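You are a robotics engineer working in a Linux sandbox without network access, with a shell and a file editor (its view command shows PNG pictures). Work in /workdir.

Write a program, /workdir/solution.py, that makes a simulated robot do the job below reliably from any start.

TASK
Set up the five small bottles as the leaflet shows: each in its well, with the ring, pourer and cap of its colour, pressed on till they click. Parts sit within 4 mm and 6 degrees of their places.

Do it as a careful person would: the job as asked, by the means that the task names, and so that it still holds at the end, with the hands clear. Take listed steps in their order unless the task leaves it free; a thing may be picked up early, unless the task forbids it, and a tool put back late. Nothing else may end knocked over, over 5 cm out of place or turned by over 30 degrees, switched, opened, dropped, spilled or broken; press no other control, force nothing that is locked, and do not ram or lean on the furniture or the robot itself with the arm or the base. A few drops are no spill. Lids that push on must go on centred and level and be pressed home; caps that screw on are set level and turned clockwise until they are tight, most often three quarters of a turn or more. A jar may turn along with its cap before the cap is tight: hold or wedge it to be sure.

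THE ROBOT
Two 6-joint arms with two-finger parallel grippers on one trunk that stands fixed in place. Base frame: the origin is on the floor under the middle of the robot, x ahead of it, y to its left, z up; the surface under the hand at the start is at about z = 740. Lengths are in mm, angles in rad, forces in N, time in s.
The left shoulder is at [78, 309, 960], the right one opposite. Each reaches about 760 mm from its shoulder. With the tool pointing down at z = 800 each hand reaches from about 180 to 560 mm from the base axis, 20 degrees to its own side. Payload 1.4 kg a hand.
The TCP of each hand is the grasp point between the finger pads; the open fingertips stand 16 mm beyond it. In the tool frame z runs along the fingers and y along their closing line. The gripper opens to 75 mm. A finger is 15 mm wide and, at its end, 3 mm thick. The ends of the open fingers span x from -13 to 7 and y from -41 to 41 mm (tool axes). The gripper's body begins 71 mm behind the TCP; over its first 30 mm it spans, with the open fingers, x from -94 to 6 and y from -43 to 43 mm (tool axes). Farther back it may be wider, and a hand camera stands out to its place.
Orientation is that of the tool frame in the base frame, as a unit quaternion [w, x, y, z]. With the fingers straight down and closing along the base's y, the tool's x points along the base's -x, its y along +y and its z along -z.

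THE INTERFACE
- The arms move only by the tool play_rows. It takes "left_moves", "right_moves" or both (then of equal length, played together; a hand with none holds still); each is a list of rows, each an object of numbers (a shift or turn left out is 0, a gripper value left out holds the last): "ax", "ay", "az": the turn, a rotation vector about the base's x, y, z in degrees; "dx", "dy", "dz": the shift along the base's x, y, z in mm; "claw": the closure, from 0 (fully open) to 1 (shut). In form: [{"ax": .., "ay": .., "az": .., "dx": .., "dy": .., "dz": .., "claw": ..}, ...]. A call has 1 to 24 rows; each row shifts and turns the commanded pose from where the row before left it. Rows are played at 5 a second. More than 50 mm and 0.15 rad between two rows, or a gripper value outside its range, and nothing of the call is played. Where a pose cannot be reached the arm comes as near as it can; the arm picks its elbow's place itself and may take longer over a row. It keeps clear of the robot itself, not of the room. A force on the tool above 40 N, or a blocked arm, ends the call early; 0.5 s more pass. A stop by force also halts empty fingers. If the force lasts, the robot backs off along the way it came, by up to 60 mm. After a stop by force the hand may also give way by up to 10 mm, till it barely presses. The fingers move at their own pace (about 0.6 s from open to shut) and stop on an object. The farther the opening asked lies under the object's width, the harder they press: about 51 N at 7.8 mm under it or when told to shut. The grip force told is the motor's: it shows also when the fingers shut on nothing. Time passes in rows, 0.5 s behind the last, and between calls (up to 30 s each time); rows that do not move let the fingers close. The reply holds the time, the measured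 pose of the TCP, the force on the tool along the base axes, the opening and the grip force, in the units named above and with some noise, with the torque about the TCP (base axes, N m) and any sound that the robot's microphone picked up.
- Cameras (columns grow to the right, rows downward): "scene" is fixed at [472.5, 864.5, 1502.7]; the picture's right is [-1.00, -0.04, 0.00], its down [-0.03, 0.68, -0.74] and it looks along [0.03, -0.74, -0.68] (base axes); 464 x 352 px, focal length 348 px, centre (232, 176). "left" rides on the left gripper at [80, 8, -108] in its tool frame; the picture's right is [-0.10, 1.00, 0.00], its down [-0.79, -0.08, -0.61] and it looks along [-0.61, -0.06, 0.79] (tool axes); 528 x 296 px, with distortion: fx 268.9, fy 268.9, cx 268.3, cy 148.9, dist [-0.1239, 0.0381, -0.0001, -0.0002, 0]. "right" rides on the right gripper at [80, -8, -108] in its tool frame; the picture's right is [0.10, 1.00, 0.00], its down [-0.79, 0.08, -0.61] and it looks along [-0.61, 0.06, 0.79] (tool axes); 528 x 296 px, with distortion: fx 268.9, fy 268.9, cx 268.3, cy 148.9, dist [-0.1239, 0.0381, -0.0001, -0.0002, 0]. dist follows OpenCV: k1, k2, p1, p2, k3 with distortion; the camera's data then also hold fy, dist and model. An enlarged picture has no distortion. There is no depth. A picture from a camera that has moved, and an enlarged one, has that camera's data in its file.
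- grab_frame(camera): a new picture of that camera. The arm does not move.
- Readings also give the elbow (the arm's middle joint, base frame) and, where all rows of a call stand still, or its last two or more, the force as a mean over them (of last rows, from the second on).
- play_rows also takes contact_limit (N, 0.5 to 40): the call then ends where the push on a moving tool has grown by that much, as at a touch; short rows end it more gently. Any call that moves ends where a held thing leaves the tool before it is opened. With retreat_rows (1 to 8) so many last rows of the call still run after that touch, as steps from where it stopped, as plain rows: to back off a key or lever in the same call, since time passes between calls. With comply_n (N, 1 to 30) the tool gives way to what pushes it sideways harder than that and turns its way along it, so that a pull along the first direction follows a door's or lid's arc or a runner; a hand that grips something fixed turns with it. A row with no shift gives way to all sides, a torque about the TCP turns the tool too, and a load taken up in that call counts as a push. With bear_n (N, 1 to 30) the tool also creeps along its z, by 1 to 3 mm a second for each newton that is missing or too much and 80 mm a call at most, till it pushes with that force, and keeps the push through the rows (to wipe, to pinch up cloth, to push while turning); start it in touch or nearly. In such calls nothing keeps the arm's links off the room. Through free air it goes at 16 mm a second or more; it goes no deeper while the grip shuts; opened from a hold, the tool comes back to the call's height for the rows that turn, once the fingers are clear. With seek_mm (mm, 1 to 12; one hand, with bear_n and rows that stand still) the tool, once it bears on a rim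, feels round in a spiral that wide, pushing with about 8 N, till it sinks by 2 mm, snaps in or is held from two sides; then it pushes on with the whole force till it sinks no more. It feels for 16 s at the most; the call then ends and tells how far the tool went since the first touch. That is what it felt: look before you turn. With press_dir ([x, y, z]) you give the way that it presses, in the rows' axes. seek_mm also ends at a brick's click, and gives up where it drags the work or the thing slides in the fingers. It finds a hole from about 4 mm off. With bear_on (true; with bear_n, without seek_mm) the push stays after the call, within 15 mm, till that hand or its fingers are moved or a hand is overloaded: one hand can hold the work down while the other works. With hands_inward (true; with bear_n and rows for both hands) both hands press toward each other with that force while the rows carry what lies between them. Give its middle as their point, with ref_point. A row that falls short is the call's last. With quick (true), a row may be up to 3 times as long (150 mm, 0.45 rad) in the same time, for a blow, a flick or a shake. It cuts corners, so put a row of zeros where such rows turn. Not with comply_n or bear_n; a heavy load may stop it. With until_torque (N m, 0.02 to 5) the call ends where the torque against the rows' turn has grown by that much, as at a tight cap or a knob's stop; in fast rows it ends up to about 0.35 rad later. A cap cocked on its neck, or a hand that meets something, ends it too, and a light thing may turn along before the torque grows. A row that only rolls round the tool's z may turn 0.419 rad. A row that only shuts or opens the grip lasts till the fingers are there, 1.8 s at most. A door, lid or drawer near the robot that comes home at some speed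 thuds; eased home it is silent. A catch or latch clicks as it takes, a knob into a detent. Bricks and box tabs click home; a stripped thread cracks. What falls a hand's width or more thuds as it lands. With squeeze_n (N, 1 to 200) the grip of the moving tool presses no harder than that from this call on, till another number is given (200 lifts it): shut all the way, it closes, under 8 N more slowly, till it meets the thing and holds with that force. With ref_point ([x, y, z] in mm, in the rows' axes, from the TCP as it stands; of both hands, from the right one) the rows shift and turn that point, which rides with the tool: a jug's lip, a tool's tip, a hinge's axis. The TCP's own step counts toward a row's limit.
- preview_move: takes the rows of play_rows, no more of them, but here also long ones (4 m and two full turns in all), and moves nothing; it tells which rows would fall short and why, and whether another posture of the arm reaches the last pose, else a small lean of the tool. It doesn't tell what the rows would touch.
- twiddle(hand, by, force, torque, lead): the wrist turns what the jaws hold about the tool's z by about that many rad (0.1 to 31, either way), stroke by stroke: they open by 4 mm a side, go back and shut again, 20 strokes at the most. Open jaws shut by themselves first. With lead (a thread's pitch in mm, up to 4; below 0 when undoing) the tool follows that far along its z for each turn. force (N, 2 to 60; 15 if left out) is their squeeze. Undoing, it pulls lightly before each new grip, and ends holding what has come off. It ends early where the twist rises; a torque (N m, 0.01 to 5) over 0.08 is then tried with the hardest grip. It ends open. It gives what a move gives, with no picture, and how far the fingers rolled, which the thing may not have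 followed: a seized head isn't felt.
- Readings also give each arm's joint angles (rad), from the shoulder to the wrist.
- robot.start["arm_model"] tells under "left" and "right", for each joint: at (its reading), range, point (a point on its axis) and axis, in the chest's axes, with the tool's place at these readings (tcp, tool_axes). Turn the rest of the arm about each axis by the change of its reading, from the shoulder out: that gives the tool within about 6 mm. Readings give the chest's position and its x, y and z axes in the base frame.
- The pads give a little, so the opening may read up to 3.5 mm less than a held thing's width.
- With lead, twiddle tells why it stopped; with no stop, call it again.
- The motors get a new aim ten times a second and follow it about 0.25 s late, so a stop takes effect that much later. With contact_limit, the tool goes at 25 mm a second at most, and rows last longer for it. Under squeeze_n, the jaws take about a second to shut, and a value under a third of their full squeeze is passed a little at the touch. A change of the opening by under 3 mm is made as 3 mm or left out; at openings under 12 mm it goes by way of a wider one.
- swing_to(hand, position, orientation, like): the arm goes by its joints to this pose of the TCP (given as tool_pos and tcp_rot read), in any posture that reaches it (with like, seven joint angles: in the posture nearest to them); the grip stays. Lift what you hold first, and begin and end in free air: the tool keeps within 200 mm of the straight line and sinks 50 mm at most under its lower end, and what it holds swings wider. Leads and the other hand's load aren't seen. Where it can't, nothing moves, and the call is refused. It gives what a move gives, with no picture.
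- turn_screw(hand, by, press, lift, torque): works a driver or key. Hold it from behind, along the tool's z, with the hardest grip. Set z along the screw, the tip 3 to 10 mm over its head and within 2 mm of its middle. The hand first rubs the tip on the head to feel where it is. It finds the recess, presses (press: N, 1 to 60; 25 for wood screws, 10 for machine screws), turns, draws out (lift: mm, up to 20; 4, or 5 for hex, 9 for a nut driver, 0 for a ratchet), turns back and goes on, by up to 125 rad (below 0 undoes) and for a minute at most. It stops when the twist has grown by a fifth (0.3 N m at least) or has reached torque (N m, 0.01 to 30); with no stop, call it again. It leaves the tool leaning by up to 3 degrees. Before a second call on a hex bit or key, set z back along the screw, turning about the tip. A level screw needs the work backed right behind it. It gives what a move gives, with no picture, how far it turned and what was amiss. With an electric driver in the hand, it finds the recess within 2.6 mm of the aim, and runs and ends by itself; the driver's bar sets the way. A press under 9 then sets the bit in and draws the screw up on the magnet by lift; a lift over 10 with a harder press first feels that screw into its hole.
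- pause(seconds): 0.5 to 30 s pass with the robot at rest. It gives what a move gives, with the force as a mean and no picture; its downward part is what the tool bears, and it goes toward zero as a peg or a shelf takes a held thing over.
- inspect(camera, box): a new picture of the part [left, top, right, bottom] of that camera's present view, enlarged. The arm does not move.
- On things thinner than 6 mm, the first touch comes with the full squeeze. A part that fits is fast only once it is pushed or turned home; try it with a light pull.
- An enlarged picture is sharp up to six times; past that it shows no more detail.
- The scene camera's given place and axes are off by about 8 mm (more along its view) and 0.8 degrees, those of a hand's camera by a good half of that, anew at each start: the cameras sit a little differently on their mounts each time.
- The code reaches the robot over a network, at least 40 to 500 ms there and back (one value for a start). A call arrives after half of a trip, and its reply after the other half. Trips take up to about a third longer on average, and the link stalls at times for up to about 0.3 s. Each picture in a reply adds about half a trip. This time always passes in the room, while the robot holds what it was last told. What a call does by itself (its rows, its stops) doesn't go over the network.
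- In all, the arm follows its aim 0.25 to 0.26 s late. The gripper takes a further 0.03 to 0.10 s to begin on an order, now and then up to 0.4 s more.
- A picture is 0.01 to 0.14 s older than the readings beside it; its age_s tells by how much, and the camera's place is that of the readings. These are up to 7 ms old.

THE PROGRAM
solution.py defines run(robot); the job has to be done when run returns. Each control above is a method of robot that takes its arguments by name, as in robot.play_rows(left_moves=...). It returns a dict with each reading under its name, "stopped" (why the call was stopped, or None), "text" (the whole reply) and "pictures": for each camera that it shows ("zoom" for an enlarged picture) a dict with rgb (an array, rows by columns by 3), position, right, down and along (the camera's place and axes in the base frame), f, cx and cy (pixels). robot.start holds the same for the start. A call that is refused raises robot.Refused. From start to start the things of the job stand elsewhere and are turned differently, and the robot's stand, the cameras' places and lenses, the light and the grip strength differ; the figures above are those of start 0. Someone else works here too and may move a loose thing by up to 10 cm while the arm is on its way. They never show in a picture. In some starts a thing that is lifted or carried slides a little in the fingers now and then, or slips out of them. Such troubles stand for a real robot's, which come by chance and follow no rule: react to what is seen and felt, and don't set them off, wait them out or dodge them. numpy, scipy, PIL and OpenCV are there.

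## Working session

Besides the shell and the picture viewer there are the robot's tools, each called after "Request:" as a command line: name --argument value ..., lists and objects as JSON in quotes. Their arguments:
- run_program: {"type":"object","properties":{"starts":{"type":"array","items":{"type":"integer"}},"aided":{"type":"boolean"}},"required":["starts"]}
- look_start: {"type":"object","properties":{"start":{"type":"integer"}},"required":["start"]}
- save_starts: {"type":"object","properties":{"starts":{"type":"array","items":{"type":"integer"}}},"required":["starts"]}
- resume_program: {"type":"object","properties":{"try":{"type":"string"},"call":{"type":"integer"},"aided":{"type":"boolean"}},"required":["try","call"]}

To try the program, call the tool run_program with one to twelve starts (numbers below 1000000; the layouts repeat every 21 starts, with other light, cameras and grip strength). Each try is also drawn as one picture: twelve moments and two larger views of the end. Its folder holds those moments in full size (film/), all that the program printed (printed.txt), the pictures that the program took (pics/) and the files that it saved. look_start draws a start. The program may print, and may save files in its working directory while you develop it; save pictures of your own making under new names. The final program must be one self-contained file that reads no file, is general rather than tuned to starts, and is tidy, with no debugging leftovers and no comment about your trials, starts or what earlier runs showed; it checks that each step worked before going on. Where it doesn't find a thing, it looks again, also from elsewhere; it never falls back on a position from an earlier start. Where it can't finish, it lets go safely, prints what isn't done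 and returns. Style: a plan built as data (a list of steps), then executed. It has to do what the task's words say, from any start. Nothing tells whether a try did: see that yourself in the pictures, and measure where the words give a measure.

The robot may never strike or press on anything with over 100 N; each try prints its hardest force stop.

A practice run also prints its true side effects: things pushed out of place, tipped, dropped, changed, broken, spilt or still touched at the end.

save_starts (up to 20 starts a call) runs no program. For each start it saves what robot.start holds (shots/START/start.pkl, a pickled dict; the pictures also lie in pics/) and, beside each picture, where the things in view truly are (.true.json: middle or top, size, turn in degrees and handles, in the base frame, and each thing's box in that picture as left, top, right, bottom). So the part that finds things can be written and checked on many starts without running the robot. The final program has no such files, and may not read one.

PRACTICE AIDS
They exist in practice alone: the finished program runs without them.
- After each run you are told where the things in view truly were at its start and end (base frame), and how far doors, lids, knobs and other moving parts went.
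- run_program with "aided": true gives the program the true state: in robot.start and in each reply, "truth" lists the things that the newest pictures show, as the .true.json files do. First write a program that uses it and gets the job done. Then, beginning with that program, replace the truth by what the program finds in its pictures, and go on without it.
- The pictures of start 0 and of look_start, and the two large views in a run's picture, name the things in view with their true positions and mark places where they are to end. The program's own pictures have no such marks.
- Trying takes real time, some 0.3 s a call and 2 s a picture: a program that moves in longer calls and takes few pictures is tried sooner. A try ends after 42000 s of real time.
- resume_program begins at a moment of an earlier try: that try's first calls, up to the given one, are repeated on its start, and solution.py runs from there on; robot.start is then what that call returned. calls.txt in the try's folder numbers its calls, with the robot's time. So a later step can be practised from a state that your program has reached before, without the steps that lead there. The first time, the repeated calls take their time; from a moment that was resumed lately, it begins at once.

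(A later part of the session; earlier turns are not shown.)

Request:
resume_program --try "runs/052_start63" --call 928

```text
start 63: the program ran to its end; ended at 1298 s after 13 calls; force stops 0; side effects: none; picture: runs/054_start63/film.png
truly, at the start (base frame, mm): small vodka bottle middle [493.0, -267.0, 817.0], turned 54.0 degrees; orange neck ring middle [729.0, 266.0, 748.0], turned 53.0 degrees; small schnapps bottle middle [478.0, 210.0, 817.0], turned 88.0 degrees; red neck ring middle [790.0, 394.0, 748.0], turned -34.0 degrees; small puree bottle middle [563.0, -225.0, 817.0], turned 180.0 degrees; purple neck ring middle [382.0, 52.0, 748.0], turned -104.0 degrees; small cordial bottle middle [584.0, 357.0, 817.0], turned 92.0 degrees; green neck ring middle [443.0, 374.0, 748.0], turned -179.0 degrees; small syrup bottle middle [551.0, 459.0, 817.0], turned -14.0 degrees; blue neck ring middle [436.0, 114.0, 748.0], turned -150.0 degrees; orange dust cap middle [728.0, 338.0, 749.0], turned 66.0 degrees; red pourer middle [337.0, -302.0, 753.0], turned 111.0 degrees; red dust cap middle [490.0, 65.0, 749.0], turned 176.0 degrees; purple pourer middle [499.0, -152.0, 753.0], turned -172.0 degrees; purple dust cap middle [452.0, 491.0, 749.0], turned 74.0 degrees; green pourer middle [359.0, -49.0, 752.0], turned 7.0 degrees
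truly, at the end (base frame, mm): small vodka bottle middle [618.0, 222.0, 823.0], turned 86.0 degrees; orange neck ring middle [618.0, 221.0, 880.0], turned 64.0 degrees; small schnapps bottle middle [599.0, 152.0, 823.0], turned 86.0 degrees; red neck ring middle [599.0, 151.0, 880.0], turned -59.0 degrees; small puree bottle middle [581.0, 81.0, 823.0], turned -155.0 degrees; purple neck ring middle [581.0, 81.0, 880.0], turned -93.0 degrees; small cordial bottle middle [562.0, 14.0, 823.0], turned 56.0 degrees; green neck ring middle [563.0, 14.0, 880.0], turned 142.0 degrees; small syrup bottle middle [544.0, -55.0, 823.0], turned -69.0 degrees; blue neck ring middle [544.0, -56.0, 880.0], turned -171.0 degrees; orange pourer middle [618.0, 222.0, 911.0], turned -150.0 degrees; orange dust cap middle [725.0, 339.0, 748.0], turned 151.0 degrees; red pourer middle [599.0, 152.0, 911.0], turned -98.0 degrees; red dust cap middle [490.0, 65.0, 749.0], turned 176.0 degrees; purple pourer middle [581.0, 81.0, 911.0], turned 25.0 degrees; purple dust cap middle [452.0, 491.0, 749.0], turned 74.0 degrees
the left arm met something
```

```bash
cd /workdir && ls && wc -l src/*.py && cat solution.py
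```

```text
build.py
dev
pics
runs
shots
solution.py
src
start0
   118 src/a_geometry.py
   317 src/b_arm.py
   506 src/c_vision.py
   293 src/d_scene.py
   473 src/e_planning.py
   446 src/f_skills.py
    58 src/g_job.py
  2211 total
import sys;sys.path.insert(0,'/workdir/dev')
import tr,core,numpy as np
from collections import defaultdict
tr.TRIM=True
def run(robot):
    w=tr.load(robot,'/workdir/runs/052_start63/ck_0928.pkl')
    for a in w.arms: a.overshoot=np.zeros(6)
    k=[0]
    def after(r,a,g,t):
        k[0]+=1
        if k[0]<=2: tr.snap('s%d'%k[0],a.tool[:3,3]+(0,0,40),70);tr.log('room',w.scene.space(('cap','orange')).room(a,[a.q],a.gap),'F',tr.R.last.get('left_ft_force'))
    tr.wrap(core.Arm,'settle',None,after)
    try: w.fetch(('cap','orange'),0)
    except core.Trouble as e: print(e)
```

```bash
cd /workdir && ls runs/054_start63 && cat runs/054_start63/trace.txt | tail -80
```

```text
calls.txt
film
film.png
pics
printed.txt
rf_0936_cap.pkl
solution.py
trace.txt
 928     0 pick ('cap', 'orange') left 0e c4.0 gap49 relay
 933  1288  measure cap [728.1 324.6 749.3] ax [38 92 -3] mis 0.10 cov 86 was [730.  325.9 749.3]
 935  1292  last look [ -6.5  75.6  40.5  16.3  74.  -15. ]
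 936  1292     refind cap d [ 2.7 -7.7 -0.9] tilt 1.3 mis 0.04 cov 64
 936  1292  drift [ 2.7 -7.7 -0.9]
 938  1295    settle from [1.1 0.3 8. ]
 939  1296      nudge left w0.0 j2 want -0.83 got -0.14 lag 0.61>-2.10 | j3 want 0.00 got -2.49 lag 0.05>2.30 | j4 want 0.53 got 2.42 lag 0.09>-1.15 | j5 want 0.00 got -0.12 lag 0.52>0.13 |
 940  1297      nudge left w0.0 j2 want 0.33 got 2.22 lag -2.10>-0.20 | j3 want 0.00 got -2.87 lag 2.30>2.68 | j4 want 0.26 got 1.53 lag -1.15>-1.02 | j5 want 0.00 got 0.13 lag 0.13>-0.12 |
 941  1298      nudge left w0.0 j1 want 0.00 got 0.38 lag -0.03>-0.41 | j2 want -0.69 got 0.39 lag -0.20>-2.00 | j3 want 0.00 got -4.83 lag 2.68>4.64 | j4 want 1.09 got 3.71 lag -1.02>-2.38 |
 941  1298    give up met something q [ -5.4  81.7  28.2  24.2  74.6 -14.5] tool [739.2 329.5 780.6] gap 48.6
```

```bash
cd /workdir && cat src/a_geometry.py src/b_arm.py
```

```text
"""Sets up five small bottles in their rack, each with the ring, pourer and cap of its colour."""
import os

os.environ.setdefault('OMP_NUM_THREADS', '1')
os.environ.setdefault('OPENBLAS_NUM_THREADS', '1')

import itertools
from collections import Counter, defaultdict
from contextlib import suppress
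from dataclasses import dataclass, replace
from functools import cached_property

import cv2
import numpy as np
from scipy import ndimage, optimize
from scipy.spatial.transform import Rotation

# ---------------------------------------------------------------- geometry (mm, rad, N)

DEG = np.pi / 180
UP = np.array([0.0, 0.0, 1.0])
TABLE, RACK_TOP, BLOCK_TOP, WELL_FLOOR, WELL_PITCH = 740.0, 766.0, 768.0, 745.5, 72.0


class Trouble(Exception):
    """An attempt did not work out; the step may be tried again."""


class Moved(Trouble):
    """A part is not where it was thought to be."""


class Blocked(Trouble):
    """A step cannot be taken while the other things lie as they do."""


def norm(v):
    return float(np.linalg.norm(v))


def unit(v):
    return np.asarray(v, float) / (norm(v) + 1e-12)


def rot(vector):
    return cv2.Rodrigues(np.asarray(vector, float))[0]


def rotvec(matrix):
    return Rotation.from_matrix(matrix).as_rotvec()


def rot_x(a):
    c, s = np.cos(a), np.sin(a)
    return np.array([[1, 0, 0], [0, c, -s], [0, s, c]])


def rot_y(a):
    c, s = np.cos(a), np.sin(a)
    return np.array([[c, 0, s], [0, 1, 0], [-s, 0, c]])


def rot_z(a):
    c, s = np.cos(a), np.sin(a)
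    return np.array([[c, -s, 0], [s, c, 0], [0, 0, 1]])


def pose(rotation, position):
    frame = np.eye(4)
    frame[:3, :3], frame[:3, 3] = rotation, position
    return frame


def inverse(frame):
    return pose(frame[:3, :3].T, -frame[:3, :3].T @ frame[:3, 3])


def apply(frame, points):
    return np.asarray(points, float) @ frame[:3, :3].T + frame[:3, 3]


def shifted(frame, shift):
    return pose(frame[:3, :3], frame[:3, 3] + shift)


def backed(tool, distance):
    return shifted(tool, -distance * tool[:3, 2])


def between(a, b, share):
    turn = rot(rotvec(b[:3, :3] @ a[:3, :3].T) * share)
    return pose(turn @ a[:3, :3], a[:3, 3] + (b[:3, 3] - a[:3, 3]) * share)


def angle(a, b):
    return float(np.arccos(np.clip(unit(a) @ unit(b), -1, 1)))


def triad(first, second):
    third = unit(np.cross(first, second))
    return np.column_stack([first, np.cross(third, first), third])


def heading(v):
    return float(np.arctan2(v[1], v[0]))


def level(azimuth):
    return np.array([np.cos(azimuth), np.sin(azimuth), 0.0])


def wrap(a):
    return (a + np.pi) % (2 * np.pi) - np.pi


def tool_axes(azimuth, tilt, roll=0.0):
    """Fingers down, then tilted towards the azimuth, then rolled about their own length."""
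    return rot_z(azimuth) @ rot_y(-tilt) @ np.diag([-1.0, 1.0, -1.0]) @ rot_z(roll)
# ---------------------------------------------------------------- the arms

SIDES = {'left': 1, 'right': -1}
JOINT_MIN = np.array([-2.583, -1.535, 0.35, -1.535, 0.035, -2.059])
JOINT_MAX = np.array([3.019, 2.059, 3.054, 1.535, 3.106, 2.059])
STIFFNESS = np.array([80e3, 80e3, 80e3, 10e3, 10e3, 10e3])      # N mm / rad
LINK_WEIGHTS = np.array([14.4, 9.6, 4.5, 3.9, 6.9])
UPPER_ARM, FOREARM, ELBOW_KINK = 264.0, np.hypot(245, 60), np.arctan2(60, 245)
PARK = np.array([-55, -15, 104, 66, 90, 0]) * DEG
FULL_GAP = 75.0
SLACK = np.array([1, 1, 4, 1, 1, 1])        # The elbow needs more, as it is hard to command when nearly straight.


def arm_foot(side):
    return np.array([60.0, 300.0 * side, 919.1])


def chain(side, q):
    """The tool's frame, and a point on each joint's axis with that axis, as designed."""
    r1 = rot_z(-side * q[0])
    r2 = r1 @ rot_y(q[1])
    r3 = r1 @ rot_y(q[1] + q[2] - np.pi / 2)
    r4 = r1 @ rot_y(q[1] + q[2] + q[3] - np.pi / 2)
    r5 = r4 @ rot_z(side * (q[4] - np.pi / 2))
    r6 = r5 @ rot_x(-side * q[5])
    points = np.cumsum([arm_foot(side), r1 @ (20, 0, 40.9), r2[:, 2] * 264, r3 @ (245, 0, 60),
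                        r4[:, 0] * 74, (0, 0, 0)], axis=0)
    axes = np.array([-side * UP, r1[:, 1], r1[:, 1], r1[:, 1], side * r4[:, 2], -side * r5[:, 0]])
    return pose(r6[:, ::-1] * (-1, 1, 1), points[4] + r6 @ (166.3, 0, -44)), points, axes


def jacobian(side, q, point=(0, 0, 0)):
    """Motion of a point of the tool (rows 0-2) and the tool's turn (rows 3-5) for each joint."""
    tool, points, axes = chain(side, q)
    return np.vstack([np.cross(axes, apply(tool, point) - points).T, axes.T])


def own_weight_torque(side, q):
    tool, points, axes = chain(side, q)
    centres = np.vstack([(points[1:4] + points[2:5]) / 2, apply(tool, [(-44, 0, -150), (-44, 0, -100)])])
    arms = centres[None] - points[:, None]
    torque = (arms[..., 0] * axes[:, 1:2] - arms[..., 1] * axes[:, :1]) * LINK_WEIGHTS
    return np.triu(torque, -1).sum(axis=1)


def wrist_place(q):
    """How far out from the shoulder, and how far above it, the wrist's first joint is."""
    bent = q[1] + q[2] - ELBOW_KINK
    return UPPER_ARM * np.array([np.sin(q[1]), np.cos(q[1])]) + FOREARM * np.array([np.sin(bent), np.cos(bent)])


def shoulder_and_elbow(out, high):
    """Inverse of wrist_place() with the elbow up; None beyond reach."""
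    cosine = (out ** 2 + high ** 2 - UPPER_ARM ** 2 - FOREARM ** 2) / (2 * UPPER_ARM * FOREARM)
    if abs(cosine) > 1:
        return None
    bend = np.arccos(cosine)
    return np.arctan2(out, high) - np.arctan2(FOREARM * np.sin(bend), UPPER_ARM + FOREARM * cosine), bend + ELBOW_KINK


def stretched(q):
    """With a nearly straight elbow, the hand may be a finger's width off what the calibration says."""
    return bool(q[2] < 52 * DEG)


def apart(a, b):
    """How far two poses differ, in mm; a turn counts by the way of a point a forearm's length off."""
    return max(norm(b[:3, 3] - a[:3, 3]), 330 * norm(rotvec(b[:3, :3] @ a[:3, :3].T)))


def joints_for(side, tool):
    """Inverse of chain(); None beyond reach."""
    wrist = apply(tool, (-44, 0, -166.3)) - (60, 300 * side, 960)
    azimuth = heading(wrist)
    local = rot_z(-azimuth) @ tool[:3, :3]
    yaw = np.arcsin(np.clip(local[1, 2], -1, 1))
    pitch = np.arctan2(-local[2, 2], local[0, 2])
    rest = (rot_y(pitch) @ rot_z(yaw)).T @ local
    angles = shoulder_and_elbow(np.hypot(wrist[0], wrist[1]) - 20 - 74 * np.cos(pitch), wrist[2] + 74 * np.sin(pitch))
    if angles is None:
        return None
    shoulder, elbow = angles
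    return np.array([-side * azimuth, shoulder, elbow, pitch - shoulder - elbow + np.pi / 2,
                     np.pi / 2 + side * yaw, -side * np.arctan2(rest[2, 1], rest[1, 1])])


class Build:
    """How one arm and its camera differ from the design; the numbers are fitted to pictures."""
    ZEROS, GIVE, BASE, MOUNT = slice(0, 6), slice(6, 10), slice(10, 16), slice(16, 22)
    USUAL = np.r_[0, 0, 0.4, 0, 0, 0, np.array([0.05, 0.0, 0.28, 1.0]) / 1e3, 0, 0, 0, 0, -0.8, np.zeros(7)] * DEG
    SPREAD = np.r_[np.array([0.5, 1, 1.5, 3, 3, 3]) * DEG, np.array([0.03, 0.1, 0.3, 0.4]) * DEG / 1e3,
                   [6, 6, 3], np.array([0.5, 1, 0.3]) * DEG, [0.6, 0.3, 0.7], np.array([0.4, 0.4, 0.3]) * DEG]

    def __init__(self, side, numbers):
        self.side, self.numbers = side, numbers
        base, shift = self.numbers[self.BASE], self.numbers[self.MOUNT]
        turn = rot(base[3:])
        self.base = pose(turn, arm_foot(side) + base[:3] - turn @ arm_foot(side))
        self.mount_error = pose(rot(shift[3:]), shift[:3])

    def bend(self, q, torque):
        """How far the links stand from the readings, under their weight and an extra torque."""
        return self.numbers[self.ZEROS] + np.r_[0, self.numbers[self.GIVE], 0] * (own_weight_torque(self.side, q) + torque)

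    def tool(self, q, torque=0.0):
        """Where the tool truly is at these readings."""
        return self.base @ chain(self.side, q + self.bend(q, torque))[0]


class Arm:
    """One arm, driven joint by joint so that friction and load can be allowed for."""

    def __init__(self, robot, name):
        self.robot, self.name, self.side = robot, name, SIDES[name]
        self.held, self.weight = None, 0.0      # the part in the fingers, in the tool's frame, and what they bear
        self.lag_error, self.overshoot = np.zeros((2, 6)), np.zeros(6)
        self.sounds = ''
        self.read(robot.start)
        self.aim = chain(self.side, self.q)[0]  # the commanded pose
        self.hindered = False                   # if so, that pose is known only roughly
        self.usual = Build.USUAL.copy()
        self.build = Build(self.side, self.usual)
        self.lens = Lens(robot.start['pictures'][name])
        self.mount = inverse(self.aim) @ camera_frame(robot.start['pictures'][name])
        self.gains = np.ones(3, np.float32)

    def read(self, reply, turned=True):
        """Takes over a reply's readings; the joint angles are refined by the finer tool reading.

        While the first joint is not driven, its reading only wanders in the play of its gear."""
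        q = np.delete(np.array(reply[self.name + '_joint angles'], float), 2)
        w, x, y, z = reply[self.name + '_tcp_rot']
        tool = chain(self.side, q)[0]
        off = np.r_[reply[self.name + '_tool_pos'] - tool[:3, 3],
                    rotvec(Rotation.from_quat([x, y, z, w]).as_matrix() @ tool[:3, :3].T)]
        trust = np.repeat([1 / 0.08, 1 / 0.001], 3)
        slopes = jacobian(self.side, q) * trust[:, None]
        self.reading = q + np.linalg.solve(slopes.T @ slopes + np.eye(6) / 0.0006 ** 2, slopes.T @ (off * trust))
        steady = not turned and abs(self.reading[0] - self.q[0]) < 0.3 * DEG
        self.q = np.r_[self.q[0] if steady else self.reading[0], self.reading[1:]]
        self.gap = float(reply[self.name + '_finger_gap'])
        self.sounds += ''.join(line for line in reply.get('text', '').splitlines() if line.startswith('heard'))

    def load_torque(self, q):
        return -self.weight * jacobian(self.side, q, self.held.middle)[2] if self.weight else np.zeros(6)

    def tool_at(self, q):
        return self.build.tool(q, self.load_torque(q))

    @property
    def tool(self):
        return self.tool_at(self.q)

    @property
    def parked(self):
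        return np.abs(self.q - PARK).max() < 0.2

    @property
    def camera_in_tool(self):
        return self.build.mount_error @ self.mount

    @property
    def outward(self):
        """The level direction of the plane in which the arm bends."""
        return self.build.base[:3, :3] @ level(-self.side * (self.q[0] + self.build.numbers[0]))

    def solve(self, tool, margin=0.05, rounds=2):
        """The readings at which the tool is truly at this pose; None if they are out of range."""
        links = joints_for(self.side, inverse(self.build.base) @ tool)
        if links is None:
            return None
        q = links - self.build.numbers[Build.ZEROS]
        for _ in range(rounds):
            q = links - self.build.bend(q, self.load_torque(q))
        return q if np.all((q > JOINT_MIN + margin * SLACK) & (q < JOINT_MAX - margin)) else None

    def lags(self, q):
        """How far each command must lead its joint to move it backwards (row 0) or forwards (row 1)."""
        load = self.load_torque(q)
        torque = np.abs(own_weight_torque(self.side, q) + load) / 1e3
        friction = (np.array([0.3, 0.15, 0.35, 0.35, 0.38, 0.35]) + np.array([0, 0.085, 0.06, 0.08, 0.08, 0]) * torque) * DEG
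        return np.array([-friction, friction]) - load / STIFFNESS + self.lag_error

    def command(self, q, direction=0.0):
        """The command that rests the joints at q, or drags them there in the given directions."""
        back, forward = self.lags(q)
        return q + (back + forward) / 2 + direction * (forward - back) / 2

    def send(self, commands, closure=None):
        rows, turned = [], np.abs(np.array(commands)[:, 0] - self.command(self.q)[0]).max() > 0.15 * DEG
        for q in commands:
            goal = chain(self.side, np.clip(q, JOINT_MIN - 0.05 * np.eye(6)[2], JOINT_MAX))[0]
            shift, turn = goal[:3, 3] - self.aim[:3, 3], rotvec(goal[:3, :3] @ self.aim[:3, :3].T)
            count = int(max(norm(shift) / 48, norm(turn) / 0.145)) + 1
            step = np.r_[shift, turn / DEG] / count
            rows += [dict(zip(('dx', 'dy', 'dz', 'ax', 'ay', 'az'), map(float, step))) for _ in range(count)]
            self.aim = goal
        if closure is not None:
            rows.append({'claw': float(closure)})
        for first in range(0, len(rows), 24):
            reply = self.robot.play_rows(**{self.name + '_moves': rows[first:first + 24]})
            self.read(reply, turned)
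            if reply['stopped']:
                self.aim = chain(self.side, self.reading)[0]
                self.give_up(f"was stopped: {reply['stopped']}")
            if 'out of reach' in reply['text']:
                self.restart()
                self.give_up('fell short')

    def give_up(self, why):
        self.hindered = True
        raise Trouble(f'the {self.name} arm {why}')

    def restart(self):
        """Gives an absolute command, the present pose, after which relative rows are exact again."""
        aim = chain(self.side, self.command(self.q))[0]
        x, y, z, w = Rotation.from_matrix(aim[:3, :3]).as_quat().tolist()
        with suppress(self.robot.Refused):
            self.read(self.robot.swing_to(hand=self.name, position=aim[:3, 3].tolist(), orientation=[w, x, y, z],
                                          like=np.insert(self.q, 2, 0).tolist()))
            self.aim, self.hindered = aim, False

    def follow(self, path, speed=40.0):
        """Runs through a list of joint vectors, with soft ends, at about so many mm a row.

        Only slow moves may touch anything. Fast ones have to arrive, and teach the joints' friction."""
        path = np.array([self.q] + list(path))
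        tools = [chain(self.side, q)[0] for q in path]
        lengths = np.cumsum([0] + [max(apart(a, b), 300 * np.abs(qb - qa).max(), 1e-6)
                                   for a, b, qa, qb in zip(tools, tools[1:], path, path[1:])])
        for count in itertools.count(1):
            steps = np.minimum(np.minimum(np.arange(1, count + 1), np.arange(count, 0, -1)) / 3, 1)
            if steps.sum() * speed >= lengths[-1]:
                break
        marks = np.cumsum(steps) / steps.sum() * lengths[-1]
        stops = np.array([np.interp(marks, lengths, joint) for joint in path.T]).T
        direction, anchor, commands = np.zeros(6), path[0], []
        for q in stops:
            moves = np.abs(q - anchor) > 0.1 * DEG
            direction, anchor = np.where(moves, np.sign(q - anchor), direction), np.where(moves, q, anchor)
            commands.append(self.command(q, direction))
        self.overshoot = np.zeros(6)
        self.send(commands)
        if speed > 10 and apart(tools[-1], chain(self.side, self.q)[0]) > 24:
            self.give_up('did not arrive')
        if speed > 10 and not stretched(self.q):
            miss = np.clip(path[-1] - self.q, -DEG / 2, DEG / 2)
            for joint in np.flatnonzero((np.abs(path[-1] - path[max(0, len(path) - 4)]) > DEG) & (direction != 0)):
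                self.lag_error[int(direction[joint] > 0), joint] += 0.25 * miss[joint]

    def line(self, goal, speed=20.0, planar=False):
        """Goes straight to a tool pose; if planar, only the joints that bend the arm in its plane take part."""
        start = self.tool
        count = int(max(norm(goal[:3, 3] - start[:3, 3]) / 15, norm(rotvec(goal[:3, :3] @ start[:3, :3].T)) / 0.08)) + 1
        path = [self.solve(between(start, goal, k / count), 0.0) for k in range(1, count + 1)]
        if path[-1] is None:
            raise Trouble(f'the {self.name} arm cannot go straight there')
        moving = np.array([not planar, True, True, True, not planar, not planar])
        self.follow([np.where(moving, q, self.q) for q in path if q is not None], speed)

    def rest(self):
        self.send([self.command(self.q)])

    def nudge(self, change):
        """Moves only the joints named by a small change; friction holds the others exactly."""
        start, way = self.q, np.sign(change)
        self.send([self.command(start + change - way * self.overshoot, way)])
        self.overshoot = np.clip(self.overshoot + 0.7 * way * (self.q - start - change), -0.6 * DEG, 0.5 * DEG)

    def trim(self, error, tolerance, point=(0, 0, 0)):
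        """One fine step against a small position error, made with the shoulder and the wrist alone."""
        slopes = jacobian(self.side, self.q, point)[:3, [1, 3, 4]]
        steps = np.linalg.solve(slopes.T @ slopes + 30 ** 2 * np.eye(3), slopes.T @ error)
        effect = np.abs(steps) * np.linalg.norm(slopes, axis=0)
        change = np.zeros(6)
        change[[1, 3, 4]] = np.where(effect >= min(0.6 * tolerance, effect.max()), steps, 0)
        self.nudge(change)

    def settle(self, goal, tolerance):
        """Brings the TCP to within the tolerance of a pose that it is already near."""
        for attempt in range(6):
            tool = self.tool
            error = goal[:3, 3] - tool[:3, 3]
            askew = norm(rotvec(goal[:3, :3] @ tool[:3, :3].T)) > 2.5 * DEG
            if norm(error) < tolerance and not askew:
                return
            if norm(error) > (22, 18, 12, 8, 6, 6)[attempt]:
                self.give_up('met something')
            if askew and attempt < 2:
                self.line(goal, 10)
            else:
                self.trim(error, tolerance)

    def align(self, goal, point, tolerance):
        """Brings a point of the tool onto the way along which the shoulder would lower it through its goal."""
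        for _ in range(12):
            error = apply(goal, point) - apply(self.tool, point)
            way = unit(jacobian(self.side, self.q, point)[:3, 1])
            along = error @ way
            if norm(error) > 12:
                self.give_up('strayed')
            if norm(error - along * way) < tolerance and abs(along) < 4:
                return
            self.trim(error - 0.7 * along * way * (abs(along) < 4), tolerance, point)

    def lowered(self, q, distance):
        """The posture that the shoulder alone, the smoothest way down, makes of q."""
        return q + np.eye(6)[1] * distance / abs(jacobian(self.side, q)[2, 1])

    def set_gap(self, gap):
        self.send([self.command(self.q)], closure=np.clip(1 - gap / FULL_GAP, 0, 1))

    def push(self, q, force, point=(0, 0, 0), rows=2):
        """Holds posture q against a resistance, with a force at a point of the tool and no other."""
        start = joints_for(self.side, self.aim)
        goal = self.command(q) + jacobian(self.side, q, point)[:3].T @ force / STIFFNESS
        self.send([start + (goal - start) * k / rows for k in range(1, rows + 1)])
```

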